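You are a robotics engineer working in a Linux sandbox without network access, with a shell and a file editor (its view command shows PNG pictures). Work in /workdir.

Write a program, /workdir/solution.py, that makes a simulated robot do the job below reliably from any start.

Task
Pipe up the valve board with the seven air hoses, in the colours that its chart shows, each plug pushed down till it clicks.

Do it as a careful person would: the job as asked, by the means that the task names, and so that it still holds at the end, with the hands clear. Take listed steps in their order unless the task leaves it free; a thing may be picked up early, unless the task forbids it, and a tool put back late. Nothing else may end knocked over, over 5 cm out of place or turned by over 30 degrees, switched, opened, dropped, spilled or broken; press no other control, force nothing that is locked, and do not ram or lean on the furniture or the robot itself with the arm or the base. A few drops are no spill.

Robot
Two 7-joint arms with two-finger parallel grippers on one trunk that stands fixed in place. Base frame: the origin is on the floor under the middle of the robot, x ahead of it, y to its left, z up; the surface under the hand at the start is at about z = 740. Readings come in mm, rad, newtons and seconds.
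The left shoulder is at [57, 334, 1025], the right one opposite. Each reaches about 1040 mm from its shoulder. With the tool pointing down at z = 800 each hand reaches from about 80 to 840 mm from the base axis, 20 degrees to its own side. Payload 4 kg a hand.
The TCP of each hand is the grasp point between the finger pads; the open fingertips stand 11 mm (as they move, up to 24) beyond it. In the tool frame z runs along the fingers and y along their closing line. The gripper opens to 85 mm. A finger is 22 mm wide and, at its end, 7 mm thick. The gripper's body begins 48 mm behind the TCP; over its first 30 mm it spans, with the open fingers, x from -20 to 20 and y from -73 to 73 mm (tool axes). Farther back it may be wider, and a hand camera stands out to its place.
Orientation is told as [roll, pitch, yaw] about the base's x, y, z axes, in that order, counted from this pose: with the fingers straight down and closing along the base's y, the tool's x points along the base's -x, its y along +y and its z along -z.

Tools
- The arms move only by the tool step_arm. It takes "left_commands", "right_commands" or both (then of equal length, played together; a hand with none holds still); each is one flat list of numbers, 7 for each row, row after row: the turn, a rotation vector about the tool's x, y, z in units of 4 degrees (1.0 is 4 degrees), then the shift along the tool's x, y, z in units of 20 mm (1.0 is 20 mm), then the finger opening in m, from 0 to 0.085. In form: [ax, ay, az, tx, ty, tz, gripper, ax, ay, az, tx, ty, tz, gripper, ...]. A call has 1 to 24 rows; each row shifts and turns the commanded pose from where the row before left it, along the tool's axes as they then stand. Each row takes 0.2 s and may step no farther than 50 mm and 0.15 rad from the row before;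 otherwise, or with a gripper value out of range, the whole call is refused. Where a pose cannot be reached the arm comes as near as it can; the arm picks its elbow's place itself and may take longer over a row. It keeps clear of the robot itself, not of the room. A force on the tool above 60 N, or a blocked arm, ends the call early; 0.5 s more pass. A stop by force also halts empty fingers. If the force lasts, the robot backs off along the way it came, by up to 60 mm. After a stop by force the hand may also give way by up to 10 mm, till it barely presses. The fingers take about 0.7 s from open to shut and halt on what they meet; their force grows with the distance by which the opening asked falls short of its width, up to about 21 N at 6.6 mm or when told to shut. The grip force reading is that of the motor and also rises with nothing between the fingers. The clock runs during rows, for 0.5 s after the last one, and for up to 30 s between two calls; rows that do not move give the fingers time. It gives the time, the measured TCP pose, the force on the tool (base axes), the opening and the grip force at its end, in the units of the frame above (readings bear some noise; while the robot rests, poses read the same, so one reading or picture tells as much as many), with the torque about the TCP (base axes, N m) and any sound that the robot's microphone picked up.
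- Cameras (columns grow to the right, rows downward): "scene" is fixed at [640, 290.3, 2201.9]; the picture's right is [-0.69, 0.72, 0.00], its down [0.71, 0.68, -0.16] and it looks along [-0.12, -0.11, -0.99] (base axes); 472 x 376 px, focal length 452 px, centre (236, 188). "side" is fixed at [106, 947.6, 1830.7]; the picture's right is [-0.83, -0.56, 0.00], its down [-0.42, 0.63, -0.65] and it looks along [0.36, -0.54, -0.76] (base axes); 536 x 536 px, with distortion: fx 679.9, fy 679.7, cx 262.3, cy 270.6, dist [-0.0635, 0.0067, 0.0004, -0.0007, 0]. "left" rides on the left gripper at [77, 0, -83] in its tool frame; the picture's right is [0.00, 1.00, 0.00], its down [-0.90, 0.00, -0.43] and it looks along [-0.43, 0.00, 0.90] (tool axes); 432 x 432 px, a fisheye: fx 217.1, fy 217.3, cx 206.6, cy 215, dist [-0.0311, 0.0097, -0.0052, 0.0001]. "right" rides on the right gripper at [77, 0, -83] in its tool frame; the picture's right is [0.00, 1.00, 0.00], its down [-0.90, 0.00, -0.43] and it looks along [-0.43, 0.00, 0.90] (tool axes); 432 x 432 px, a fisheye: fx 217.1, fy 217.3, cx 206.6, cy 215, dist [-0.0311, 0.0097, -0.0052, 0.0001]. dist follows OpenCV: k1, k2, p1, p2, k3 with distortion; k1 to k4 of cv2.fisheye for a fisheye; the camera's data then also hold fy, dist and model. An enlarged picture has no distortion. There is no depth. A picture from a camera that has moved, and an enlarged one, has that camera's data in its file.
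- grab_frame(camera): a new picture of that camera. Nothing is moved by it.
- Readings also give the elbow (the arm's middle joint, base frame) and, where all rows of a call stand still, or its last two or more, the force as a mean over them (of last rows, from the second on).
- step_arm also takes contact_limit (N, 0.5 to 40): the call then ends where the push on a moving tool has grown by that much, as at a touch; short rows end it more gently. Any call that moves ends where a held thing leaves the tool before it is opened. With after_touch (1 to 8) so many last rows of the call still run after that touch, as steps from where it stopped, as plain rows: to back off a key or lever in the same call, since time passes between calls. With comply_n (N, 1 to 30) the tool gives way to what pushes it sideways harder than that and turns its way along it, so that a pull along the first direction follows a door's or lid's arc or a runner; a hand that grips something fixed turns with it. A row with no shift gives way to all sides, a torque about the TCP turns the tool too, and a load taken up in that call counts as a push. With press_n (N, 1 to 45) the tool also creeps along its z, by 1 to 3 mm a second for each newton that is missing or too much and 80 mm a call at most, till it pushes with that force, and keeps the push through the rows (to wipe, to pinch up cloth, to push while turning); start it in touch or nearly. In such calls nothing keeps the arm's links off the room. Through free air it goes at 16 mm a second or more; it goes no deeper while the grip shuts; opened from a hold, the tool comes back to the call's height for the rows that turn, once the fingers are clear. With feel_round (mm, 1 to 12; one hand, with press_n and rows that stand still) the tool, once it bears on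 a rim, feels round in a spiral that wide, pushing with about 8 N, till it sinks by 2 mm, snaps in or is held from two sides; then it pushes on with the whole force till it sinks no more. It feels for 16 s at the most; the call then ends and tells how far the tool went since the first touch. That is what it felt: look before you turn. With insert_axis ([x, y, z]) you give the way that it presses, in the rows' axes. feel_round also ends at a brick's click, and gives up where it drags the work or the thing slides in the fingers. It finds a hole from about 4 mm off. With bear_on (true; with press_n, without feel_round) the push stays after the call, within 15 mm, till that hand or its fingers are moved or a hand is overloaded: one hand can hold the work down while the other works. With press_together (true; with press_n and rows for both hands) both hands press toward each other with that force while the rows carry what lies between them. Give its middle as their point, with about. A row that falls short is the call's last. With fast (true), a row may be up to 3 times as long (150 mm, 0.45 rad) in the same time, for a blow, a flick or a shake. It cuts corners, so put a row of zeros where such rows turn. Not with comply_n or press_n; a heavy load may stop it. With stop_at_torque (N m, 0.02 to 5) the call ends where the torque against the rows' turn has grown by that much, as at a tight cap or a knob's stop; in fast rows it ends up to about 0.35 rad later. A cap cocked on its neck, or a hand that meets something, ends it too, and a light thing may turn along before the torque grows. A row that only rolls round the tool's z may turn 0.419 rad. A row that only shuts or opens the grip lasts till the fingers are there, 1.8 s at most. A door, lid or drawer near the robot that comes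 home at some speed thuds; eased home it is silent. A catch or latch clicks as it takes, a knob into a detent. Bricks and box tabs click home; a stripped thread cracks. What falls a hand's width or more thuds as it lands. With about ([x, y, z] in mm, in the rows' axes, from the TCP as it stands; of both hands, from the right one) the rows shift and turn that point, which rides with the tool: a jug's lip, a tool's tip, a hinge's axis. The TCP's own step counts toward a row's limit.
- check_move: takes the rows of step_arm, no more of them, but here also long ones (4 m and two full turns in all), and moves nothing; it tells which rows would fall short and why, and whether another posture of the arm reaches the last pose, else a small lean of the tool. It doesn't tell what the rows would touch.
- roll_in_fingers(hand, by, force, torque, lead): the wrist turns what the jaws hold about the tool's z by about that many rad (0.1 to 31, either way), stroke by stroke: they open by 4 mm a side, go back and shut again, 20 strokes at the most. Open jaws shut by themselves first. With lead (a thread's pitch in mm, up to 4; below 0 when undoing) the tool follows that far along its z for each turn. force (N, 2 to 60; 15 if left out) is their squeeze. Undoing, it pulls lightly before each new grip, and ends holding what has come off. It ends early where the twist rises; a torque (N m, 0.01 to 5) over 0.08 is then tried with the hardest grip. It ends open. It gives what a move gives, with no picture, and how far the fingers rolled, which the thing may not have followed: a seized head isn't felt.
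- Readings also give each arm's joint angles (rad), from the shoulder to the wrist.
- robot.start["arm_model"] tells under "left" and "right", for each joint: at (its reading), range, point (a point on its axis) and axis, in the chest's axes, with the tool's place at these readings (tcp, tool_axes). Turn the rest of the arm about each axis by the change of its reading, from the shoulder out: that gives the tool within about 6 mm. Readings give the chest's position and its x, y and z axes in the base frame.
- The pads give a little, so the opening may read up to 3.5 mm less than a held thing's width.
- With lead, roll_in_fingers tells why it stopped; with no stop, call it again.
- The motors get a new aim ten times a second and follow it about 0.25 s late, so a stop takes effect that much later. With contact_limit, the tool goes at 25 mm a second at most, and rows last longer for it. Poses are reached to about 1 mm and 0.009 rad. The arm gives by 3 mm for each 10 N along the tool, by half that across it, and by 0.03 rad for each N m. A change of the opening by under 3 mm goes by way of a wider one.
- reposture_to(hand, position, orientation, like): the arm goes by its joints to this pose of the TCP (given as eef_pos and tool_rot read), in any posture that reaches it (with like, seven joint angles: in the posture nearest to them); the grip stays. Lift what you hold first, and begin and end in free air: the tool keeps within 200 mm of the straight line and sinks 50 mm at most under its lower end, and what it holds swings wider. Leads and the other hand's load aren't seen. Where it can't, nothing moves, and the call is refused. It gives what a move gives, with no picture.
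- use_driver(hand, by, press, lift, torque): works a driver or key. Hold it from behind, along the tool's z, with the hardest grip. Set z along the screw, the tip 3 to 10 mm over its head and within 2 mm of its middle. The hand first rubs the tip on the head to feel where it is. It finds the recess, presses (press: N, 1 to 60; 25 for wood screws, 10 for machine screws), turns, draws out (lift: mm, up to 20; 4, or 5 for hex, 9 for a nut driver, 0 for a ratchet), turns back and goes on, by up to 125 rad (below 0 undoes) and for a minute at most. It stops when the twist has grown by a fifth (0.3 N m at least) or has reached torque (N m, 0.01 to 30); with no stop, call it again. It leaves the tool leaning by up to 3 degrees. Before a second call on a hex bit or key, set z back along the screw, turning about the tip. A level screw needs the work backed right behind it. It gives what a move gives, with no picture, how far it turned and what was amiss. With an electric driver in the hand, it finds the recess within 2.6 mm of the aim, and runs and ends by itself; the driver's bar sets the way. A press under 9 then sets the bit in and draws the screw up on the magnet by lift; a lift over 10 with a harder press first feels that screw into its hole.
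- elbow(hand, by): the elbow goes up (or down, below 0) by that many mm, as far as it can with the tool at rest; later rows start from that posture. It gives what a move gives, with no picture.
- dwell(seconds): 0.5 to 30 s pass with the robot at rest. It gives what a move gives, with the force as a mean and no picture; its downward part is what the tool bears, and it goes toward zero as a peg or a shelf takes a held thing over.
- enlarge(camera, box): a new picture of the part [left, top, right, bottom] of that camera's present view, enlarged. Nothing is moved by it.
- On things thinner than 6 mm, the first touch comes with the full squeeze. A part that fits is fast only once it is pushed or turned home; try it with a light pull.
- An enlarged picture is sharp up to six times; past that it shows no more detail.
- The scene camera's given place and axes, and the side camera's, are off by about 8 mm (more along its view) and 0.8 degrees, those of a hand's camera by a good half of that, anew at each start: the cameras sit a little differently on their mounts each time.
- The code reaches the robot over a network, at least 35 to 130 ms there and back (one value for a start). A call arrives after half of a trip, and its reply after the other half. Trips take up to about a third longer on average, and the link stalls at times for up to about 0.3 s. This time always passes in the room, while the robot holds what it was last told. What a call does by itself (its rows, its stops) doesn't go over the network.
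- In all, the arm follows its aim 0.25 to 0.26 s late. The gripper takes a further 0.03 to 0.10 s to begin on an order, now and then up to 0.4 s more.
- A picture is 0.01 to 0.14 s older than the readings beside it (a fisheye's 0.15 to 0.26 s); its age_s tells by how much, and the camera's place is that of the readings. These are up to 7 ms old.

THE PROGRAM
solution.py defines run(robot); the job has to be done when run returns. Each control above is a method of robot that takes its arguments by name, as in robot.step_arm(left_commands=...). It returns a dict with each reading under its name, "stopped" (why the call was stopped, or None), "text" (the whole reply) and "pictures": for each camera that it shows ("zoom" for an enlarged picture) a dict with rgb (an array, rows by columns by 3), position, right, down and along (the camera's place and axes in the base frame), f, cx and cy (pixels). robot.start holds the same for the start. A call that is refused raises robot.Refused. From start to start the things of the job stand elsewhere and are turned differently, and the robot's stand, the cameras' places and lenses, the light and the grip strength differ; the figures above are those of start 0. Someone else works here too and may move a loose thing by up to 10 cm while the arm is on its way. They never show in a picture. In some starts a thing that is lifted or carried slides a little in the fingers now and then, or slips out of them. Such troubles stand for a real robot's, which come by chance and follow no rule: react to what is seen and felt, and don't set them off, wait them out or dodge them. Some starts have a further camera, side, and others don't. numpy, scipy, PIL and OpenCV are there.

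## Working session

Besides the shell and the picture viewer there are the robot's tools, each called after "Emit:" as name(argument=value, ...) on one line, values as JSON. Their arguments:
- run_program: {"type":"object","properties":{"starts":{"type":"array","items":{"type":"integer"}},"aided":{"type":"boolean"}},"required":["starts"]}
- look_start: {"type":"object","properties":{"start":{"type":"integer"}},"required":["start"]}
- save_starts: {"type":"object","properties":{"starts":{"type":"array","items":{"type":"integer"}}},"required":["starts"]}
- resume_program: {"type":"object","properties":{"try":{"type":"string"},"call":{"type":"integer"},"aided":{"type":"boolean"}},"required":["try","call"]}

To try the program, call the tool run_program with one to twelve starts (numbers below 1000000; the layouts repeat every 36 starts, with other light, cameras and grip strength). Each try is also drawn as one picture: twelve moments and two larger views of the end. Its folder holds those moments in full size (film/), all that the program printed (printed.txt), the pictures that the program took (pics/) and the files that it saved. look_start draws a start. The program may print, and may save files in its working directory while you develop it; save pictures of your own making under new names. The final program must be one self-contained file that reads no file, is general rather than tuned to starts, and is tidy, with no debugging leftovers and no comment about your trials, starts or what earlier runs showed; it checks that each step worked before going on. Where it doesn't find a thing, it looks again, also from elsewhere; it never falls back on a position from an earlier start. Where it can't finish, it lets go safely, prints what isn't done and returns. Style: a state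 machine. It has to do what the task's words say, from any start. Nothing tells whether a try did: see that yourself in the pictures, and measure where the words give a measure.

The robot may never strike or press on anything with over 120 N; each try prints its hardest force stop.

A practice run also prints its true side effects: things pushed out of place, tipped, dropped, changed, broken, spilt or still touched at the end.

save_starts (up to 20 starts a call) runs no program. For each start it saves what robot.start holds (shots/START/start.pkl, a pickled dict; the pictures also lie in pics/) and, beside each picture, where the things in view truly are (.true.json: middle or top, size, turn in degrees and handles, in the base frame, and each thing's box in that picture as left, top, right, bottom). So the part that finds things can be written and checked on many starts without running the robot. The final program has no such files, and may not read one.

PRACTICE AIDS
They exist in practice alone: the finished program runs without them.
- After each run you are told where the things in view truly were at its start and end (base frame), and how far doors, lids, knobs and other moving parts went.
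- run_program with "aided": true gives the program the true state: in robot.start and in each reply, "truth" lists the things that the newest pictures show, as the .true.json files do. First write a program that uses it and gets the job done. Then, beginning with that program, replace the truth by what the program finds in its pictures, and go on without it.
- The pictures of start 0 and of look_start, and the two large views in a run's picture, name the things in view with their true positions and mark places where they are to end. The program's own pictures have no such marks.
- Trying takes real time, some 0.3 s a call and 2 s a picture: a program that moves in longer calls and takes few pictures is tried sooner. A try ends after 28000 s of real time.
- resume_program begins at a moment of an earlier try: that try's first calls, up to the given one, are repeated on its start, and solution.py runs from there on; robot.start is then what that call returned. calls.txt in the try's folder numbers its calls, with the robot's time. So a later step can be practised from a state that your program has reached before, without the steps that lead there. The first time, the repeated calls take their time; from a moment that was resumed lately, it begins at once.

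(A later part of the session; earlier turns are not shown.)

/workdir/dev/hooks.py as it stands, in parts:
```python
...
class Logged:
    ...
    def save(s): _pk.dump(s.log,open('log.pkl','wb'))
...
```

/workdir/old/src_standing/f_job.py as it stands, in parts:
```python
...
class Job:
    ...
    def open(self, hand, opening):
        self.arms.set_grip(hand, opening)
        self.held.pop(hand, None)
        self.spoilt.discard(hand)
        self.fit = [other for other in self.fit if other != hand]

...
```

Emit:
run_program(starts=[55,57,58,65,66,69,70,71,37,38,43,54])

```text
start 55: the program ran to its end; ended at 1186 s after 819 calls; force stops 0; side effects: none; picture: runs/040_start55/film.png
truly, at the start (base frame, mm): red air hose middle [374.0, 399.0, 743.0]; red hose plug middle [342.0, 290.0, 746.0], turned 173.0 degrees; red hose plug middle [382.0, 286.0, 746.0], turned -6.0 degrees; blue air hose middle [446.0, 363.0, 743.0]; blue hose plug middle [437.0, 249.0, 746.0], turned -175.0 degrees; blue hose plug middle [477.0, 253.0, 746.0], turned 6.0 degrees; blue air hose middle [521.0, -370.0, 744.0]; blue hose plug middle [499.0, -255.0, 746.0], turned 4.0 degrees; blue hose plug middle [537.0, -261.0, 746.0], turned 2.0 degrees; blue air hose middle [625.0, 369.0, 743.0]; blue hose plug middle [663.0, 262.0, 746.0], turned -151.0 degrees; blue hose plug middle [698.0, 282.0, 746.0], turned 30.0 degrees; white air hose middle [317.0, -331.0, 743.0]; white hose plug middle [359.0, -226.0, 746.0], turned -32.0 degrees; white hose plug middle [393.0, -247.0, 746.0], turned -32.0 degrees; white air hose middle [538.0, 375.0, 743.0]
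truly, at the end (base frame, mm): red air hose middle [532.0, 150.0, 810.0]; red hose plug middle [479.0, 164.0, 808.0], turned 109.0 degrees; red hose plug middle [604.0, 165.0, 800.0], turned 163.0 degrees; blue air hose middle [529.0, 24.0, 819.0]; blue hose plug middle [505.0, 90.0, 810.0], turned 66.0 degrees; blue hose plug middle [604.0, 10.0, 800.0], turned 166.0 degrees; blue air hose middle [544.0, -53.0, 861.0]; blue hose plug middle [504.0, -110.0, 810.0], turned 92.0 degrees; blue hose plug middle [604.0, -90.0, 800.0], turned 15.0 degrees; blue air hose middle [574.0, 14.0, 863.0]; blue hose plug middle [505.0, -10.0, 810.0], turned 81.0 degrees; blue hose plug middle [604.0, 110.0, 800.0], turned 165.0 degrees; white air hose middle [545.0, -73.0, 857.0]; white hose plug middle [460.0, -110.0, 810.0], turned 92.0 degrees; white hose plug middle [604.0, -130.0, 800.0], turned 14.0 degrees; white air hose middle [528.0, -11.0, 847.0]
All fourteen plugs have clicked into their ports.

start 57: the program ran to its end; ended at 1223 s after 806 calls; force stops 0; side effects: none; picture: runs/040_start57/film.png
truly, at the start (base frame, mm): red air hose middle [410.0, 279.0, 743.0]; red hose plug middle [381.0, 169.0, 746.0], turned 175.0 degrees; red hose plug middle [421.0, 166.0, 746.0], turned -4.0 degrees; blue air hose middle [513.0, 265.0, 743.0]; blue hose plug middle [490.0, 154.0, 746.0], turned 178.0 degrees; blue hose plug middle [530.0, 152.0, 746.0], turned -1.0 degrees; blue air hose middle [562.0, -440.0, 743.0]; blue hose plug middle [523.0, -333.0, 746.0], turned -171.0 degrees; blue hose plug middle [563.0, -326.0, 746.0], turned 10.0 degrees; blue air hose middle [686.0, 295.0, 745.0]; blue hose plug middle [692.0, 182.0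, 746.0], turned -178.0 degrees; blue hose plug middle [728.0, 196.0, 747.0], turned -4.0 degrees; white air hose middle [432.0, -462.0, 743.0]; white hose plug middle [423.0, -349.0, 746.0], turned 174.0 degrees; white hose plug middle [463.0, -353.0, 746.0], turned 174.0 degrees; white air hose middle [615.0, 271.0, 743.0]
truly, at the end (base frame, mm): red air hose middle [586.0, 16.0, 843.0]; red hose plug middle [529.0, 65.0, 808.0], turned 83.0 degrees; red hose plug middle [654.0, 65.0, 800.0], turned 167.0 degrees; blue air hose middle [580.0, -81.0, 822.0]; blue hose plug middle [556.0, -10.0, 810.0], turned 69.0 degrees; blue hose plug middle [654.0, -90.0, 800.0], turned 172.0 degrees; blue air hose middle [636.0, -250.0, 855.0]; blue hose plug middle [654.0, -190.0, 800.0], turned 96.0 degrees; blue hose plug middle [555.0, -210.0, 810.0], turned 92.0 degrees; blue air hose middle [626.0, -85.0, 856.0]; blue hose plug middle [654.0, 10.0, 800.0], turned -6.0 degrees; blue hose plug middle [555.0, -110.0, 810.0], turned -93.0 degrees; white air hose middle [590.0, -173.0, 853.0]; white hose plug middle [510.0, -210.0, 810.0], turned 86.0 degrees; white hose plug middle [654.0, -230.0, 800.0], turned 14.0 degrees; white air hose middle [599.0, -121.0, 852.0]
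All fourteen plugs have clicked into their ports.

start 58: the program ran to its end; ended at 1282 s after 802 calls; force stops 0; side effects: none; picture: runs/040_start58/film.png
truly, at the start (base frame, mm): red air hose middle [341.0, 440.0, 743.0]; red hose plug middle [349.0, 326.0, 746.0], turned -167.0 degrees; red hose plug middle [387.0, 336.0, 746.0], turned 14.0 degrees; blue air hose middle [477.0, 463.0, 743.0]; blue hose plug middle [439.0, 357.0, 746.0], turned 170.0 degrees; blue hose plug middle [478.0, 350.0, 746.0], turned -9.0 degrees; blue air hose middle [440.0, -284.0, 743.0]; blue hose plug middle [475.0, -177.0, 746.0], turned 157.0 degrees; blue hose plug middle [510.0, -194.0, 746.0], turned 150.0 degrees; blue air hose middle [642.0, 454.0, 743.0]; blue hose plug middle [608.0, 346.0, 746.0], turned 172.0 degrees; blue hose plug middle [648.0, 341.0, 746.0], turned -7.0 degrees; white air hose middle [364.0, -330.0, 743.0]; white hose plug middle [389.0, -219.0, 746.0], turned -18.0 degrees; white hose plug middle [402.0, -227.0, 746.0], turned 167.0 degrees; white air hose middle [559.0, 462.0, 743.0]
truly, at the end (base frame, mm): red air hose middle [535.0, 168.0, 841.0]; red hose plug middle [479.0, 215.0, 808.0], turned 97.0 degrees; red hose plug middle [603.0, 215.0, 800.0], turned 165.0 degrees; blue air hose middle [532.0, 72.0, 821.0]; blue hose plug middle [505.0, 141.0, 810.0], turned 69.0 degrees; blue hose plug middle [604.0, 60.0, 800.0], turned 166.0 degrees; blue air hose middle [555.0, 2.0, 862.0]; blue hose plug middle [504.0, -60.0, 810.0], turned 105.0 degrees; blue hose plug middle [604.0, -40.0, 800.0], turned 14.0 degrees; blue air hose middle [603.0, 63.0, 860.0]; blue hose plug middle [604.0,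 160.0, 800.0], turned 83.0 degrees; blue hose plug middle [505.0, 40.0, 810.0], turned 89.0 degrees; white air hose middle [541.0, -24.0, 861.0]; white hose plug middle [459.0, -59.0, 810.0], turned 92.0 degrees; white hose plug middle [604.0, -80.0, 800.0], turned 13.0 degrees; white air hose middle [551.0, 29.0, 857.0]
All fourteen plugs have clicked into their ports.

start 65: the program ran to its end; ended at 1368 s after 875 calls; force stops 0; side effects: none; picture: runs/040_start65/film.png
truly, at the start (base frame, mm): red air hose middle [426.0, 400.0, 743.0]; red hose plug middle [438.0, 287.0, 746.0], turned -165.0 degrees; red hose plug middle [476.0, 298.0, 746.0], turned 17.0 degrees; blue air hose middle [533.0, 394.0, 743.0]; blue hose plug middle [520.0, 282.0, 746.0], turned -177.0 degrees; blue hose plug middle [560.0, 284.0, 746.0], turned 4.0 degrees; blue air hose middle [603.0, -355.0, 743.0]; blue hose plug middle [587.0, -242.0, 746.0], turned 177.0 degrees; blue hose plug middle [627.0, -243.0, 746.0], turned -2.0 degrees; blue air hose middle [764.0, 357.0, 743.0]; blue hose plug middle [710.0, 257.0, 746.0], turned 161.0 degrees; blue hose plug middle [748.0, 245.0, 746.0], turned -18.0 degrees; white air hose middle [447.0, -338.0, 743.0]; white hose plug middle [446.0, -224.0, 746.0], turned 170.0 degrees; white hose plug middle [486.0, -231.0, 746.0], turned 170.0 degrees; white air hose middle [635.0, 420.0, 743.0]
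truly, at the end (base frame, mm): red air hose middle [634.0, 119.0, 841.0]; red hose plug middle [579.0, 165.0, 808.0], turned 110.0 degrees; red hose plug middle [704.0, 165.0, 800.0], turned 175.0 degrees; blue air hose middle [631.0, 21.0, 822.0]; blue hose plug middle [604.0, 90.0, 810.0], turned 81.0 degrees; blue hose plug middle [704.0, 10.0, 800.0], turned -175.0 degrees; blue air hose middle [647.0, -38.0, 871.0]; blue hose plug middle [704.0, -89.0, 800.0], turned 99.0 degrees; blue hose plug middle [605.0, -110.0, 810.0], turned 108.0 degrees; blue air hose middle [701.0, 22.0, 875.0]; blue hose plug middle [704.0, 110.0, 800.0], turned 108.0 degrees; blue hose plug middle [605.0, -9.0, 810.0], turned 84.0 degrees; white air hose middle [631.0, 61.0, 830.0]; white hose plug middle [520.0, 90.0, 810.0], turned 114.0 degrees; white hose plug middle [704.0, -29.0, 800.0], turned -6.0 degrees; white air hose middle [622.0, -6.0, 847.0]
Trouble in change_places: the left hand has no plug in its fingers
Trouble in hang: a hand was stopped on its way: out of reach
Trouble in hang: a hand was stopped on its way: out of reach
All fourteen plugs have clicked into their ports.

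start 66: the program ran to its end; ended at 1241 s after 824 calls; force stops 0; side effects: none; picture: runs/040_start66/film.png
truly, at the start (base frame, mm): red air hose middle [476.0, 409.0, 743.0]; red hose plug middle [433.0, 304.0, 746.0], turned 167.0 degrees; red hose plug middle [472.0, 296.0, 746.0], turned -12.0 degrees; blue air hose middle [580.0, 424.0, 743.0]; blue hose plug middle [527.0, 321.0, 746.0], turned 159.0 degrees; blue hose plug middle [566.0, 313.0, 746.0], turned 167.0 degrees; blue air hose middle [568.0, -306.0, 744.0]; blue hose plug middle [569.0, -192.0, 746.0], turned 175.0 degrees; blue hose plug middle [607.0, -199.0, 746.0], turned 167.0 degrees; blue air hose middle [751.0, 425.0, 743.0]; blue hose plug middle [773.0, 314.0, 746.0], turned -159.0 degrees; blue hose plug middle [811.0, 328.0, 746.0], turned 22.0 degrees; white air hose middle [506.0, -283.0, 745.0]; white hose plug middle [453.0, -182.0, 746.0], turned -162.0 degrees; white hose plug middle [490.0, -171.0, 746.0], turned -164.0 degrees; white air hose middle [657.0, 464.0, 743.0]
truly, at the end (base frame, mm): red air hose middle [636.0, 169.0, 842.0]; red hose plug middle [580.0, 215.0, 808.0], turned 95.0 degrees; red hose plug middle [704.0, 215.0, 800.0], turned 175.0 degrees; blue air hose middle [698.0, 143.0, 841.0]; blue hose plug middle [704.0, 60.0, 800.0], turned 98.0 degrees; blue hose plug middle [605.0, 140.0, 810.0], turned 57.0 degrees; blue air hose middle [644.0, -2.0, 848.0]; blue hose plug middle [606.0, -60.0, 810.0], turned 88.0 degrees; blue hose plug middle [704.0, -40.0, 800.0], turned -7.0 degrees; blue air hose middle [703.0, 67.0, 866.0]; blue hose plug middle [704.0, 160.0, 800.0], turned 104.0 degrees; blue hose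 plug middle [605.0, 40.0, 810.0], turned 86.0 degrees; white air hose middle [640.0, 124.0, 847.0]; white hose plug middle [704.0, 20.0, 800.0], turned 60.0 degrees; white hose plug middle [520.0, 140.0, 810.0], turned 132.0 degrees; white air hose middle [622.0, 55.0, 828.0]
All fourteen plugs have clicked into their ports.

start 69: the program ran to its end; ended at 1239 s after 794 calls; force stops 0; side effects: none; picture: runs/040_start69/film.png
truly, at the start (base frame, mm): red air hose middle [368.0, 370.0, 743.0]; red hose plug middle [353.0, 258.0, 746.0], turned -178.0 degrees; red hose plug middle [393.0, 260.0, 746.0], turned 3.0 degrees; blue air hose middle [444.0, 326.0, 743.0]; blue hose plug middle [440.0, 213.0, 746.0], turned -172.0 degrees; blue hose plug middle [480.0, 219.0, 746.0], turned 9.0 degrees; blue air hose middle [496.0, -392.0, 744.0]; blue hose plug middle [473.0, -283.0, 746.0], turned 3.0 degrees; blue hose plug middle [509.0, -278.0, 746.0], turned -2.0 degrees; blue air hose middle [612.0, 329.0, 743.0]; blue hose plug middle [656.0, 224.0, 746.0], turned -152.0 degrees; blue hose plug middle [689.0, 246.0, 746.0], turned 36.0 degrees; white air hose middle [326.0, -399.0, 743.0]; white hose plug middle [326.0, -285.0, 746.0], turned 169.0 degrees; white hose plug middle [366.0, -293.0, 746.0], turned 169.0 degrees; white air hose middle [526.0, 326.0, 743.0]
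truly, at the end (base frame, mm): red air hose middle [543.0, 90.0, 809.0]; red hose plug middle [480.0, 115.0, 808.0], turned 89.0 degrees; red hose plug middle [604.0, 116.0, 800.0], turned 167.0 degrees; blue air hose middle [532.0, -56.0, 834.0]; blue hose plug middle [604.0, -40.0, 800.0], turned 73.0 degrees; blue hose plug middle [505.0, 40.0, 810.0], turned 61.0 degrees; blue air hose middle [542.0, -102.0, 844.0]; blue hose plug middle [505.0, -160.0, 810.0], turned 92.0 degrees; blue hose plug middle [604.0, -140.0, 800.0], turned 13.0 degrees; blue air hose middle [557.0, -20.0, 812.0]; blue hose plug middle [505.0, -60.0, 810.0], turned 91.0 degrees; blue hose plug middle [604.0, 60.0, 800.0], turned 165.0 degrees; white air hose middle [536.0, -126.0, 847.0]; white hose plug middle [459.0, -160.0, 810.0], turned 80.0 degrees; white hose plug middle [604.0, -180.0, 800.0], turned 13.0 degrees; white air hose middle [530.0, -62.0, 852.0]
All fourteen plugs have clicked into their ports.

start 70: the program ran to its end; ended at 1203 s after 788 calls; force stops 0; side effects: none; picture: runs/040_start70/film.png
truly, at the start (base frame, mm): red air hose middle [381.0, 359.0, 743.0]; red hose plug middle [374.0, 246.0, 746.0], turned -174.0 degrees; red hose plug middle [413.0, 251.0, 746.0], turned 7.0 degrees; blue air hose middle [466.0, 367.0, 743.0]; blue hose plug middle [447.0, 255.0, 746.0], turned 180.0 degrees; blue hose plug middle [487.0, 255.0, 746.0], turned 1.0 degrees; blue air hose middle [551.0, -371.0, 743.0]; blue hose plug middle [474.0, -287.0, 746.0], turned -148.0 degrees; blue hose plug middle [508.0, -266.0, 746.0], turned 32.0 degrees; blue air hose middle [615.0, 365.0, 743.0]; blue hose plug middle [627.0, 252.0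, 746.0], turned -164.0 degrees; blue hose plug middle [666.0, 264.0, 746.0], turned 17.0 degrees; white air hose middle [458.0, -354.0, 743.0]; white hose plug middle [384.0, -268.0, 746.0], turned -150.0 degrees; white hose plug middle [418.0, -248.0, 746.0], turned -150.0 degrees; white air hose middle [523.0, 410.0, 743.0]
truly, at the end (base frame, mm): red air hose middle [541.0, 120.0, 839.0]; red hose plug middle [480.0, 165.0, 808.0], turned 100.0 degrees; red hose plug middle [604.0, 165.0, 800.0], turned 165.0 degrees; blue air hose middle [522.0, -6.0, 835.0]; blue hose plug middle [604.0, 10.0, 800.0], turned 75.0 degrees; blue hose plug middle [505.0, 90.0, 810.0], turned 65.0 degrees; blue air hose middle [540.0, -49.0, 840.0]; blue hose plug middle [504.0, -110.0, 810.0], turned 110.0 degrees; blue hose plug middle [604.0, -90.0, 800.0], turned 11.0 degrees; blue air hose middle [572.0, 19.0, 828.0]; blue hose plug middle [504.0, -10.0, 810.0], turned 105.0 degrees; blue hose plug middle [604.0, 110.0, 800.0], turned 161.0 degrees; white air hose middle [535.0, -77.0, 845.0]; white hose plug middle [460.0, -110.0, 810.0], turned 88.0 degrees; white hose plug middle [604.0, -130.0, 800.0], turned 14.0 degrees; white air hose middle [530.0, 3.0, 810.0]
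All fourteen plugs have clicked into their ports.

start 71: the program ran to its end; ended at 1252 s after 851 calls; force stops 0; side effects: none; picture: runs/040_start71/film.png
truly, at the start (base frame, mm): red air hose middle [378.0, 361.0, 743.0]; red hose plug middle [363.0, 249.0, 746.0], turned -179.0 degrees; red hose plug middle [403.0, 250.0, 746.0], turned 3.0 degrees; blue air hose middle [501.0, 386.0, 743.0]; blue hose plug middle [472.0, 276.0, 746.0], turned 175.0 degrees; blue hose plug middle [512.0, 273.0, 746.0], turned -4.0 degrees; blue air hose middle [468.0, -335.0, 743.0]; blue hose plug middle [484.0, -222.0, 746.0], turned 161.0 degrees; blue hose plug middle [522.0, -234.0, 746.0], turned -18.0 degrees; blue air hose middle [665.0, 338.0, 743.0]; blue hose plug middle [711.0, 233.0, 746.0], turned -151.0 degrees; blue hose plug middle [743.0, 257.0, 746.0], turned 41.0 degrees; white air hose middle [390.0, -359.0, 743.0]; white hose plug middle [376.0, -247.0, 746.0], turned 177.0 degrees; white hose plug middle [415.0, -248.0, 746.0], turned 177.0 degrees; white air hose middle [579.0, 370.0, 745.0]
truly, at the end (base frame, mm): red air hose middle [585.0, 119.0, 840.0]; red hose plug middle [530.0, 165.0, 808.0], turned 94.0 degrees; red hose plug middle [654.0, 166.0, 800.0], turned 164.0 degrees; blue air hose middle [578.0, 25.0, 820.0]; blue hose plug middle [555.0, 90.0, 810.0], turned 81.0 degrees; blue hose plug middle [654.0, 10.0, 800.0], turned 164.0 degrees; blue air hose middle [591.0, -49.0, 843.0]; blue hose plug middle [554.0, -110.0, 810.0], turned 105.0 degrees; blue hose plug middle [654.0, -90.0, 800.0], turned 13.0 degrees; blue air hose middle [653.0, 11.0, 854.0]; blue hose plug middle [654.0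, 110.0, 800.0], turned 97.0 degrees; blue hose plug middle [555.0, -10.0, 810.0], turned 73.0 degrees; white air hose middle [587.0, -74.0, 845.0]; white hose plug middle [510.0, -109.0, 810.0], turned 97.0 degrees; white hose plug middle [654.0, -130.0, 800.0], turned 14.0 degrees; white air hose middle [581.0, -8.0, 845.0]
All fourteen plugs have clicked into their ports.

start 37: the program ran to its end; ended at 1357 s after 940 calls; force stops 0; side effects: none; picture: runs/040_start37/film.png
truly, at the start (base frame, mm): red air hose middle [514.0, 475.0, 743.0]; red hose plug middle [520.0, 361.0, 746.0], turned -168.0 degrees; red hose plug middle [559.0, 371.0, 746.0], turned 14.0 degrees; blue air hose middle [630.0, 452.0, 743.0]; blue hose plug middle [605.0, 341.0, 746.0], turned 177.0 degrees; blue hose plug middle [645.0, 339.0, 746.0], turned -2.0 degrees; blue air hose middle [575.0, -256.0, 743.0]; blue hose plug middle [567.0, -143.0, 746.0], turned 173.0 degrees; blue hose plug middle [607.0, -147.0, 746.0], turned -6.0 degrees; blue air hose middle [765.0, 468.0, 744.0]; blue hose plug middle [772.0, 360.0, 746.0], turned 15.0 degrees; blue hose plug middle [806.0, 358.0, 746.0], turned 12.0 degrees; white air hose middle [510.0, -273.0, 743.0]; white hose plug middle [493.0, -161.0, 746.0], turned 178.0 degrees; white hose plug middle [533.0, -162.0, 746.0], turned 178.0 degrees; white air hose middle [714.0, 506.0, 744.0]
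truly, at the end (base frame, mm): red air hose middle [703.0, 234.0, 885.0]; red hose plug middle [629.0, 265.0, 808.0], turned 104.0 degrees; red hose plug middle [754.0, 265.0, 800.0], turned -164.0 degrees; blue air hose middle [721.0, 121.0, 829.0]; blue hose plug middle [655.0, 90.0, 810.0], turned 97.0 degrees; blue hose plug middle [754.0, 210.0, 800.0], turned -166.0 degrees; blue air hose middle [727.0, 59.0, 862.0]; blue hose plug middle [754.0, 10.0, 800.0], turned 66.0 degrees; blue hose plug middle [655.0, -10.0, 810.0], turned 112.0 degrees; blue air hose middle [744.0, 193.0, 836.0]; blue hose plug middle [754.0, 110.0, 800.0], turned 116.0 degrees; blue hose plug middle [654.0, 190.0, 810.0], turned 75.0 degrees; white air hose middle [691.0, 24.0, 854.0]; white hose plug middle [610.0, -10.0, 810.0], turned 99.0 degrees; white hose plug middle [754.0, -30.0, 800.0], turned -17.0 degrees; white air hose middle [657.0, 174.0, 872.0]
All fourteen plugs have clicked into their ports.

start 38: the program ran to its end; ended at 1242 s after 812 calls; force stops 0; side effects: none; picture: runs/040_start38/film.png
truly, at the start (base frame, mm): red air hose middle [480.0, 415.0, 744.0]; red hose plug middle [425.0, 314.0, 746.0], turned 160.0 degrees; red hose plug middle [466.0, 305.0, 746.0], turned 161.0 degrees; blue air hose middle [532.0, 409.0, 744.0]; blue hose plug middle [514.0, 298.0, 746.0], turned -4.0 degrees; blue hose plug middle [551.0, 298.0, 746.0], turned -2.0 degrees; blue air hose middle [602.0, -318.0, 743.0]; blue hose plug middle [585.0, -205.0, 746.0], turned 178.0 degrees; blue hose plug middle [625.0, -207.0, 746.0], turned -2.0 degrees; blue air hose middle [777.0, 453.0, 743.0]; blue hose plug middle [713.0, 359.0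, 746.0], turned 155.0 degrees; blue hose plug middle [750.0, 343.0, 746.0], turned -24.0 degrees; white air hose middle [476.0, -300.0, 743.0]; white hose plug middle [461.0, -187.0, 746.0], turned 177.0 degrees; white hose plug middle [501.0, -189.0, 746.0], turned 177.0 degrees; white air hose middle [619.0, 425.0, 743.0]
truly, at the end (base frame, mm): red air hose middle [635.0, 170.0, 850.0]; red hose plug middle [580.0, 215.0, 808.0], turned 122.0 degrees; red hose plug middle [704.0, 215.0, 800.0], turned 174.0 degrees; blue air hose middle [640.0, 47.0, 818.0]; blue hose plug middle [704.0, 60.0, 800.0], turned 98.0 degrees; blue hose plug middle [605.0, 140.0, 810.0], turned 63.0 degrees; blue air hose middle [649.0, -1.0, 861.0]; blue hose plug middle [604.0, -60.0, 810.0], turned 98.0 degrees; blue hose plug middle [704.0, -41.0, 800.0], turned 1.0 degrees; blue air hose middle [702.0, 63.0, 862.0]; blue hose plug middle [704.0, 160.0, 800.0], turned 93.0 degrees; blue hose plug middle [604.0, 39.0, 810.0], turned 88.0 degrees; white air hose middle [628.0, 110.0, 826.0]; white hose plug middle [519.0, 140.0, 810.0], turned 113.0 degrees; white hose plug middle [704.0, 20.0, 800.0], turned -5.0 degrees; white air hose middle [649.0, 26.0, 853.0]
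All fourteen plugs have clicked into their ports.

start 43: the program ran to its end; ended at 1219 s after 849 calls; force stops 0; side effects: none; picture: runs/040_start43/film.png
truly, at the start (base frame, mm): red air hose middle [308.0, 390.0, 743.0]; red hose plug middle [333.0, 280.0, 746.0], turned -157.0 degrees; red hose plug middle [370.0, 295.0, 746.0], turned -157.0 degrees; blue air hose middle [505.0, 421.0, 745.0]; blue hose plug middle [449.0, 323.0, 746.0], turned -23.0 degrees; blue hose plug middle [479.0, 311.0, 746.0], turned -20.0 degrees; blue air hose middle [533.0, -282.0, 743.0]; blue hose plug middle [483.0, -179.0, 746.0], turned -164.0 degrees; blue hose plug middle [521.0, -168.0, 746.0], turned 16.0 degrees; blue air hose middle [623.0, 461.0, 743.0]; blue hose plug middle [605.0, 349.0, 746.0], turned -180.0 degrees; blue hose plug middle [645.0, 349.0, 746.0], turned 1.0 degrees; white air hose middle [348.0, -307.0, 743.0]; white hose plug middle [345.0, -193.0, 746.0], turned 171.0 degrees; white hose plug middle [384.0, -199.0, 746.0], turned 171.0 degrees; white air hose middle [525.0, 451.0, 745.0]
truly, at the end (base frame, mm): red air hose middle [542.0, 170.0, 831.0]; red hose plug middle [480.0, 215.0, 808.0], turned 97.0 degrees; red hose plug middle [604.0, 215.0, 800.0], turned 165.0 degrees; blue air hose middle [540.0, 41.0, 859.0]; blue hose plug middle [604.0, 60.0, 800.0], turned 96.0 degrees; blue hose plug middle [505.0, 140.0, 810.0], turned 49.0 degrees; blue air hose middle [555.0, -5.0, 883.0]; blue hose plug middle [505.0, -60.0, 810.0], turned 108.0 degrees; blue hose plug middle [604.0, -40.0, 800.0], turned 12.0 degrees; blue air hose middle [564.0, 79.0, 826.0]; blue hose plug middle [504.0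, 40.0, 810.0], turned 111.0 degrees; blue hose plug middle [604.0, 160.0, 800.0], turned 164.0 degrees; white air hose middle [547.0, -30.0, 880.0]; white hose plug middle [460.0, -60.0, 810.0], turned 94.0 degrees; white hose plug middle [604.0, -80.0, 800.0], turned 12.0 degrees; white air hose middle [534.0, 66.0, 867.0]
All fourteen plugs have clicked into their ports.

start 54: the program ran to its end; ended at 1216 s after 825 calls; force stops 0; side effects: none; picture: runs/040_start54/film.png
truly, at the start (base frame, mm): red air hose middle [417.0, 416.0, 743.0]; red hose plug middle [451.0, 308.0, 746.0], turned -152.0 degrees; red hose plug middle [486.0, 327.0, 746.0], turned -153.0 degrees; blue air hose middle [586.0, 425.0, 746.0]; blue hose plug middle [535.0, 328.0, 747.0], turned -45.0 degrees; blue hose plug middle [567.0, 316.0, 746.0], turned -8.0 degrees; blue air hose middle [652.0, -280.0, 743.0]; blue hose plug middle [579.0, -192.0, 746.0], turned -151.0 degrees; blue hose plug middle [614.0, -173.0, 746.0], turned 30.0 degrees; blue air hose middle [708.0, 432.0, 743.0]; blue hose plug middle [695.0, 319.0, 746.0], turned -177.0 degrees; blue hose plug middle [735.0, 321.0, 746.0], turned 4.0 degrees; white air hose middle [536.0, -279.0, 743.0]; white hose plug middle [490.0, -175.0, 746.0], turned -166.0 degrees; white hose plug middle [528.0, -166.0, 746.0], turned -166.0 degrees; white air hose middle [645.0, 424.0, 743.0]
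truly, at the end (base frame, mm): red air hose middle [636.0, 171.0, 843.0]; red hose plug middle [579.0, 215.0, 808.0], turned 120.0 degrees; red hose plug middle [704.0, 216.0, 800.0], turned 176.0 degrees; blue air hose middle [635.0, 63.0, 821.0]; blue hose plug middle [704.0, 60.0, 800.0], turned -12.0 degrees; blue hose plug middle [605.0, 140.0, 810.0], turned -135.0 degrees; blue air hose middle [673.0, -24.0, 904.0]; blue hose plug middle [704.0, -39.0, 800.0], turned 81.0 degrees; blue hose plug middle [604.0, -59.0, 810.0], turned 104.0 degrees; blue air hose middle [704.0, 65.0, 860.0]; blue hose plug middle [703.0, 160.0, 800.0], turned 90.0 degrees; blue hose plug middle [605.0, 40.0, 810.0], turned 87.0 degrees; white air hose middle [629.0, 111.0, 829.0]; white hose plug middle [519.0, 140.0, 810.0], turned 108.0 degrees; white hose plug middle [704.0, 20.0, 800.0], turned -9.0 degrees; white air hose middle [619.0, 52.0, 834.0]
All fourteen plugs have clicked into their ports.
```

```bash
cd /workdir && ls runs/040_start65 runs/040_start65/film && cat dev/n.sh && W=170 dev/n.sh 040_start65 "TROUBLE|>>.*(thud|pop|reach)|STOP" | head -20; for d in runs/040_*; do echo -n "$d snaps $(grep -c 'snap' $d/notes.txt) pop $(grep -c 'pop' $d/notes.txt) thud $(grep -c thud $d/notes.txt) felt $(grep -c ' felt ' $d/notes.txt) moved $(grep -c MOVED $d/notes.txt); "; echo; done
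```

```text
runs/040_start65:
calls.txt
film
film.png
log.pkl
notes.txt
pics
printed.txt
solution.py
states.pkl

runs/040_start65/film:
00_0s.png
01_41s.png
02_91s.png
03_131s.png
04_219s.png
05_302s.png
06_469s.png
07_653s.png
08_817s.png
09_955s.png
10_1175s.png
11_1368s.png
#!/bin/bash
# n.sh run [pattern] [from] [to]: compact notes
grep -v " state \|survey\|calibration\| down \|first look\|over port\|heard: snap$\|   force\|it sank and bears\|first touch" /workdir/runs/$1/notes.txt | grep -E "${2:-.}" | sed -E 's/ +/ /g; s/^ ?([0-9]+) [0-9.]+ [0-9]+/\1/; s/; the commanded pose.*//; s/a hand was stopped on its way: //; s/stopped in //' | awk -v a=${3:-0} -v b=${4:-99999} '$1+0>=a && $1+0<=b' | cut -c1-${W:-150}
516 TROUBLE the left hand has no plug in its fingers
517 >> heard: thud
520 >> right hand out of reach, approached as far as the arm can: row 11 (row 11: joint 6 at its end (1 is at the shoulder); short by 4.0 mm and 0.035 rad)
520 TROUBLE out of reach
521 >> right hand out of reach, approached as far as the arm can: row 2 (row 2: joint 6 at its end (1 is at the shoulder); short by 6.0 mm and 0.07 rad)
521 TROUBLE out of reach
runs/040_start37 snaps 28 pop 0 thud 0 felt 9 moved 0; 
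runs/040_start38 snaps 28 pop 0 thud 0 felt 13 moved 0; 
runs/040_start43 snaps 28 pop 0 thud 0 felt 6 moved 0; 
runs/040_start54 snaps 28 pop 0 thud 0 felt 11 moved 0; 
runs/040_start55 snaps 28 pop 0 thud 0 felt 10 moved 0; 
runs/040_start57 snaps 28 pop 0 thud 0 felt 5 moved 0; 
runs/040_start58 snaps 28 pop 0 thud 0 felt 11 moved 0; 
runs/040_start65 snaps 28 pop 0 thud 1 felt 11 moved 0; 
runs/040_start66 snaps 28 pop 0 thud 0 felt 9 moved 0; 
runs/040_start69 snaps 28 pop 0 thud 0 felt 13 moved 1; 
runs/040_start70 snaps 28 pop 0 thud 0 felt 8 moved 0; 
runs/040_start71 snaps 28 pop 0 thud 0 felt 9 moved 0; 
```

View /workdir/runs/040_start65/film.png

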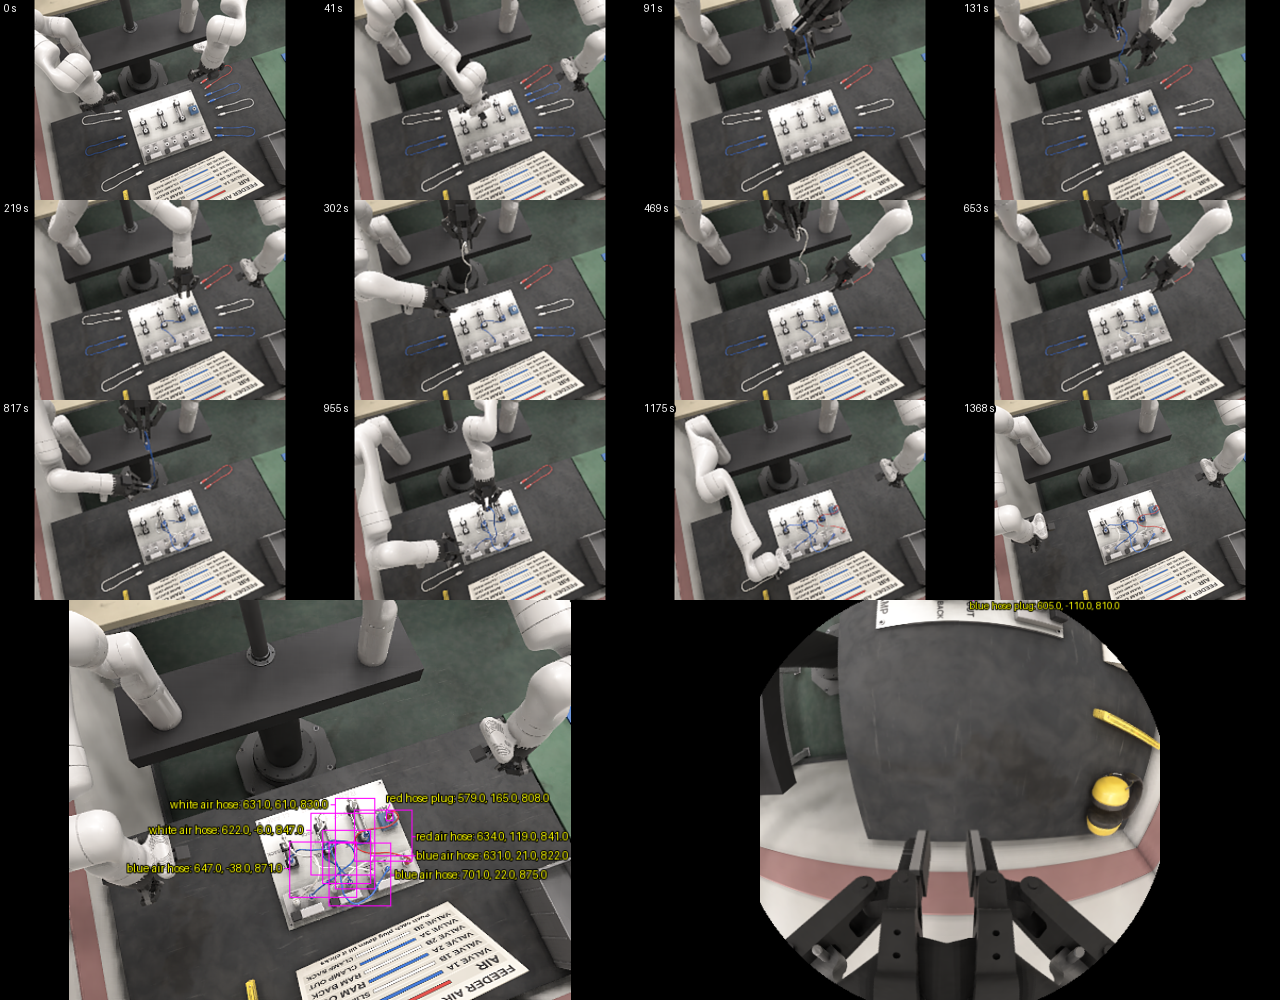

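```bash
cd /workdir && cat > dev/ends.py <<'P'
import sys,glob,pickle,numpy as np,cv2
from PIL import Image
tiles=[]
for d in sorted(glob.glob('/workdir/runs/%s_*'%sys.argv[1])):
    f=sorted(glob.glob(d+'/pics/*zoom*.png'),key=lambda p:int(p.split('/')[-1].split('_')[0]))[-1]
    im=np.array(Image.open(f).convert('RGB').resize((420,420),Image.LANCZOS)); cv2.putText(im,d.split('_')[-1],(4,16),0,0.55,(255,255,0),2); tiles.append(im)
while len(tiles)%4: tiles.append(0*tiles[0])
Image.fromarray(np.vstack([np.hstack(tiles[i:i+4]) for i in range(0,len(tiles),4)])).save('/workdir/v/m.png')
P
./py dev/ends.py 040; grep -nE "^ *(49[0-9]|5[0-4][0-9]) " runs/040_start65/notes.txt | sed -E 's/ +/ /g' | cut -c1-170 | grep -v motion
```

```text
251:506 797.0 1123 expected <blue [485. -30. 945.] az-180 dip90 s0.00>
252:506 797.0 1123 taker sees <blue [490.8 -31.6 938. ] az56 dip88 s0.72>
253:506 797.0 1123 state grip_hanging
254:513 805.5 1130 in hand left expected <blue [ 8.6 0. 33.2] az0 dip-58 sl32 s0.00>
255:513 805.5 1130 in hand left taken <blue [ 8.5 0.2 32.9] az0 dip-59 sl31 s0.73>
256:514 807.0 1132 state decide
257:514 807.0 1132 state change_places
258:516 816.6 1144 TROUBLE the left hand has no plug in its fingers
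259:516 816.6 1144 state recover
260:517 817.8 1145 >> heard: thud
261:518 819.2 1147 state decide
262:518 819.2 1147 state hang
263:519 822.7 1151 refused right [ 480.3 -56.5 1411.2 0. 55. -100. ] it found no way there; nothing moved
264:520 825.9 1154 >> right hand out of reach, approached as far as the arm can: row 11 (row 11: joint 6 at its end (1 is at the shoulder); short by 4.0 mm and 0.035 rad)
265:520 825.9 1154 TROUBLE a hand was stopped on its way: out of reach
266:520 825.9 1154 state recover
267:520 825.9 1154 state decide
268:520 825.9 1154 state hang
269:520 825.9 1154 refused right [ 479.9 -57.7 1411.2 0. 55. -100. ] it found no way there; nothing moved
270:521 827.0 1155 >> right hand out of reach, approached as far as the arm can: row 2 (row 2: joint 6 at its end (1 is at the shoulder); short by 6.0 mm and 0.07 rad)
271:521 827.0 1155 TROUBLE a hand was stopped on its way: out of reach
272:521 827.0 1155 state recover
273:521 827.0 1155 state decide
274:521 827.0 1155 state hang
275:523 835.3 1164 state take
```

View /workdir/v/m.png

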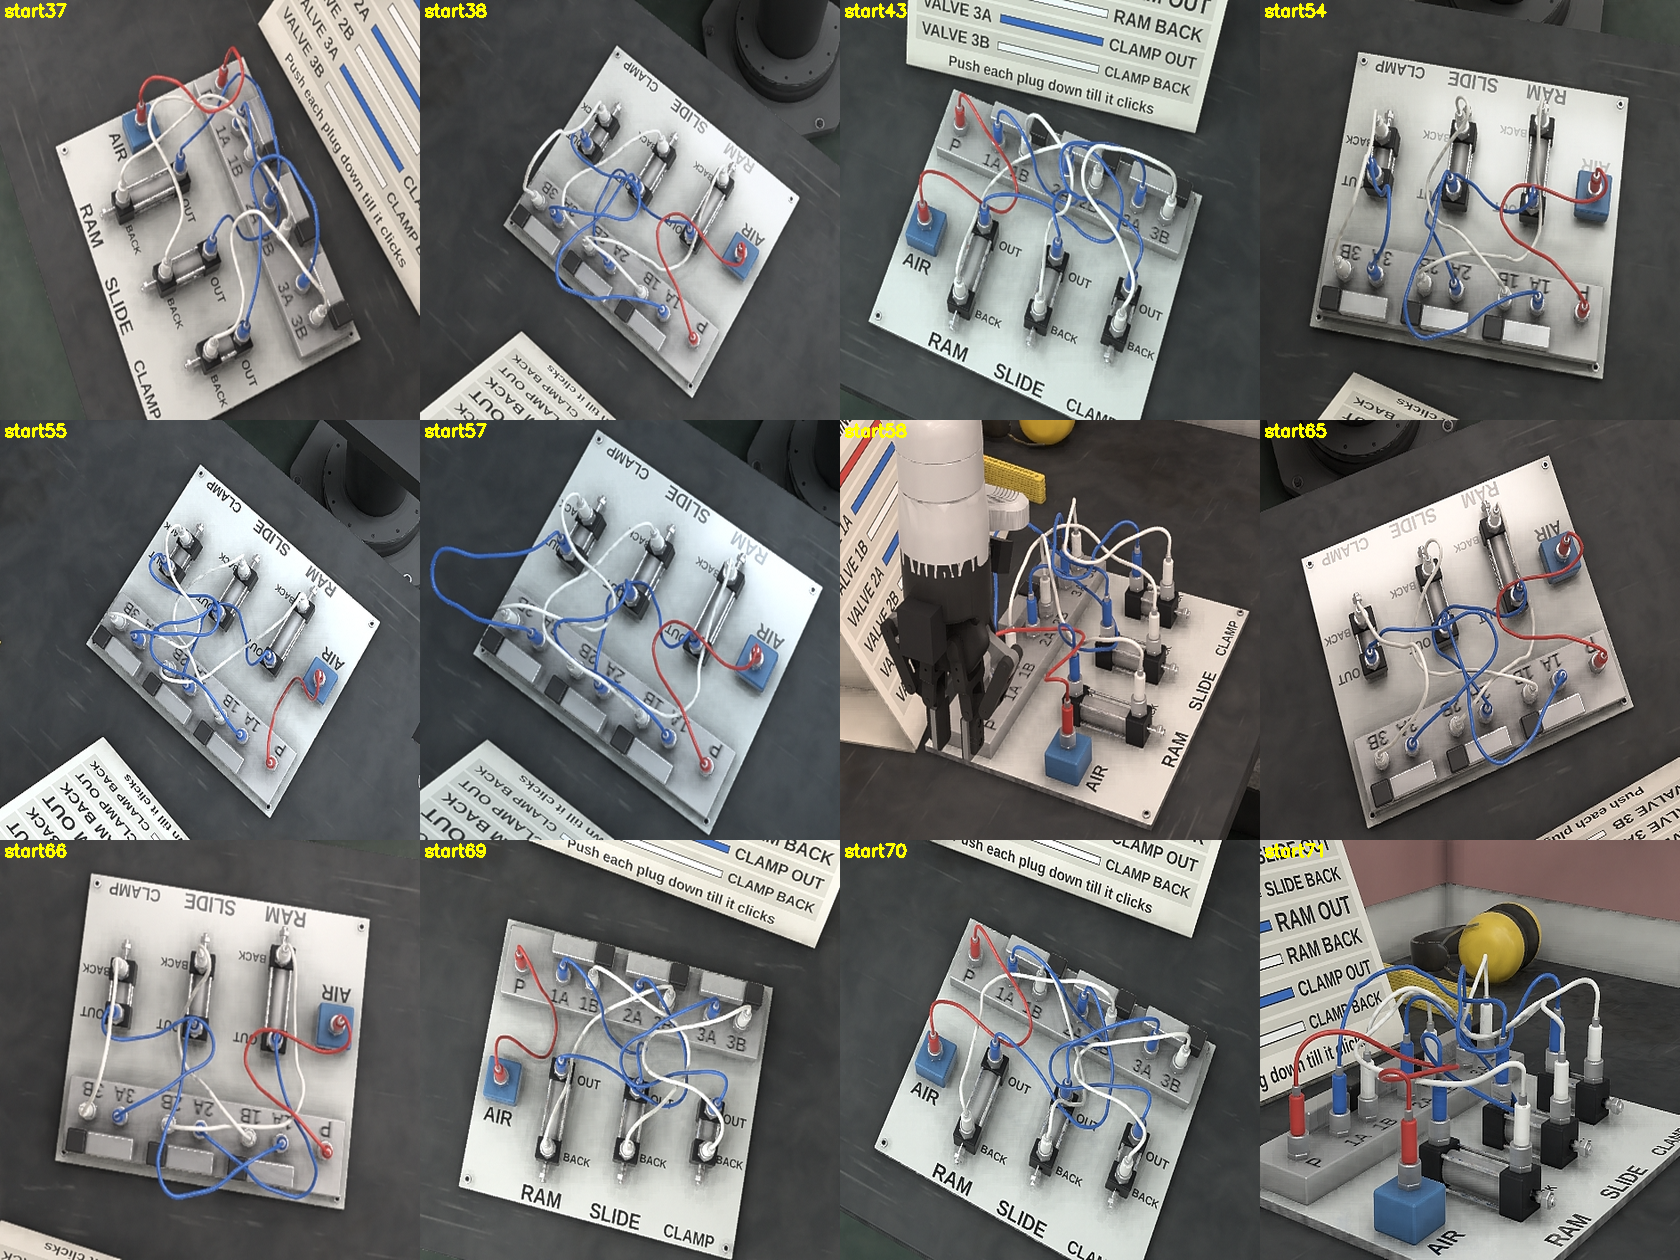

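```bash
cd /workdir && cat > dev/q1.py <<'P'
import pickle,numpy as np,sys
np.set_printoptions(linewidth=200,suppress=True,precision=0)
L=pickle.load(open('/workdir/runs/%s/log.pkl'%sys.argv[1],'rb'))
for i in range(int(sys.argv[2]),int(sys.argv[3])):
    n,k,r=L[i]
    if 'left_eef_pos' not in r or n in('enlarge','grab_frame','dwell'): continue
    print(i,n,r['clock'],*[(h[0],np.array(r[h+'_eef_pos']),np.degrees(r[h+'_tool_rot']),round(r[h+'_opening']),np.degrees(r[h+'_joint angles'])) for h in sys.argv[4:]] ,sep=' ')
P
./py dev/q1.py 040_start65 512 530 right | sed 's/array//g; s/\.//g'; ./py dev/q1.py 040_start65 512 530 left | sed 's/array//g; s/\.//g'; grep -l "no plug in its" runs/03[3-9]*/notes.txt runs/040*/notes.txt | grep -v 039_ | while read f; do echo $f; grep -A12 "no plug in its" $f | grep -E "TROUBLE|state|refused" | sed -E 's/ +/ /g' | cut -d' ' -f1,4- | cut -c1-60 | tr '\n' ';'; grep -B30 "no plug in its" $f | grep " state " | tail -1; done
```

```text
514 step_arm 8070 ('r', ([ 489,  -13, 1356]), ([  -0,   55, -100]), 13, ([  9,  13,  -1,  59, -50,  85,  64]))
515 step_arm 8124 ('r', ([ 548, -141, 1162]), ([-53, -18, 157]), 13, ([  0,  20,  11,  85, -59,  83,  -9]))
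516 step_arm 8166 ('r', ([ 480,  -56, 1047]), ([ -0, -55,  80]), 13, ([ 14,  19,  14, 111, -71,  64, -59]))
517 step_arm 8178 ('r', ([ 481,  -56, 1047]), ([ -0, -55,  80]), 13, ([ 14,  19,  14, 111, -71,  64, -59]))
518 step_arm 8192 ('r', ([ 481,  -56, 1047]), ([ -0, -55,  80]), 13, ([ 14,  19,  14, 111, -71,  64, -59]))
519 reposture_to 8227 ('r', ([ 480,  -56, 1047]), ([ -0, -55,  80]), 13, ([ 14,  19,  14, 111, -71,  64, -59]))
520 step_arm 8259 ('r', ([ 480,  -58, 1184]), ([ -0, -14, 149]), 12, ([ 20,  36, -19,  33,  -1, 118, -68]))
521 step_arm 8270 ('r', ([ 478,  -59, 1196]), ([ -1, -10, 153]), 12, ([ 23,  34, -12,  33,  -3, 118, -62]))
522 reposture_to 8342 ('r', ([ 478,  -59, 1411]), ([   0,   55, -100]), 12, ([  2,  14,  -1,  46, -53,  97,  58]))
523 reposture_to 8353 ('r', ([ 488,  -12, 1411]), ([   0,   55, -100]), 12, ([  8,  17,  -3,  43, -49,  92,  54]))
524 reposture_to 8387 ('r', ([ 488,  -13, 1411]), ([   0,   55, -100]), 12, ([  8,  17,  -3,  43, -49,  92,  54]))
525 step_arm 8395 ('r', ([ 488,  -13, 1411]), ([   0,   55, -100]), 12, ([  8,  17,  -3,  43, -49,  92,  54]))
528 step_arm 8425 ('r', ([ 488,  -13, 1411]), ([   0,   55, -100]), 12, ([  8,  17,  -3,  43, -49,  92,  54]))
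514 step_arm 8070 ('l', ([ 480,  -30, 1001]), ([  2, -33, -16]), 13, ([ 48,  20,  -4, 101,  36,  39, 119]))
515 step_arm 8124 ('l', ([ 406,   48, 1205]), ([  1, -32, -15]), 3, ([ 43,  -0,  -9,  86,  21,  70, 140]))
516 step_arm 8166 ('l', ([ 434,  -15, 1328]), ([ -0, -31, -15]), 3, ([ 50,  15,  -6,  45,  21,  96, 146]))
517 step_arm 8178 ('l', ([ 434,  -15, 1329]), ([ -0, -31, -15]), 45, ([ 50,  15,  -6,  45,  21,  96, 146]))
518 step_arm 8192 ('l', ([ 404,   -7, 1380]), ([ -0, -31, -15]), 45, ([ 54,  17,  -6,  29,  25, 109, 148]))
519 reposture_to 8227 ('l', ([573, 400, 984]), ([ 0, -5, 90]), 45, ([-5, 31,  0, 77,  5, 72, 94]))
520 step_arm 8259 ('l', ([574, 400, 984]), ([ 0, -5, 90]), 45, ([-5, 31,  0, 77,  5, 72, 94]))
521 step_arm 8270 ('l', ([574, 400, 984]), ([ 0, -5, 90]), 45, ([-5, 31,  0, 77,  5, 72, 94]))
522 reposture_to 8342 ('l', ([574, 400, 984]), ([ 0, -5, 90]), 45, ([-5, 31,  0, 77,  5, 72, 94]))
523 reposture_to 8353 ('l', ([574, 400, 984]), ([ 0, -5, 90]), 45, ([-5, 31,  0, 77,  5, 72, 94]))
524 reposture_to 8387 ('l', ([ 423,   48, 1070]), ([ -0, -40, -15]), 45, ([ 47,   1,  -6, 115,  41,  38, 115]))
525 step_arm 8395 ('l', ([ 424,   48, 1070]), ([ -0, -40, -15]), 60, ([ 47,   1,  -6, 115,  40,  38, 115]))
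528 step_arm 8425 ('l', ([ 391,  -67, 1069]), ([ -0, -40, -15]), 60, ([ 62,  12,  -8, 102,  46,  49, 100]))
runs/038_start42/notes.txt
197 TROUBLE the right hand has no plug in its fingers;197 state recover;199 state decide;199 state hang;200 state take;217 state grip_hanging;223 state decide;223 state bring_to_valve;195 298.3  362 state change_places
runs/040_start65/notes.txt
516 TROUBLE the left hand has no plug in its fingers;516 state recover;518 state decide;518 state hang;519 refused right [ 480.3 -56.5 1411.2 0. 55. -100. ] it fou;520 TROUBLE a hand was stopped on its way: out of reach;520 state recover;520 state decide;520 state hang;520 refused right [ 479.9 -57.7 1411.2 0. 55. -100. ] it fou;514 807.0 1132 state change_places
```

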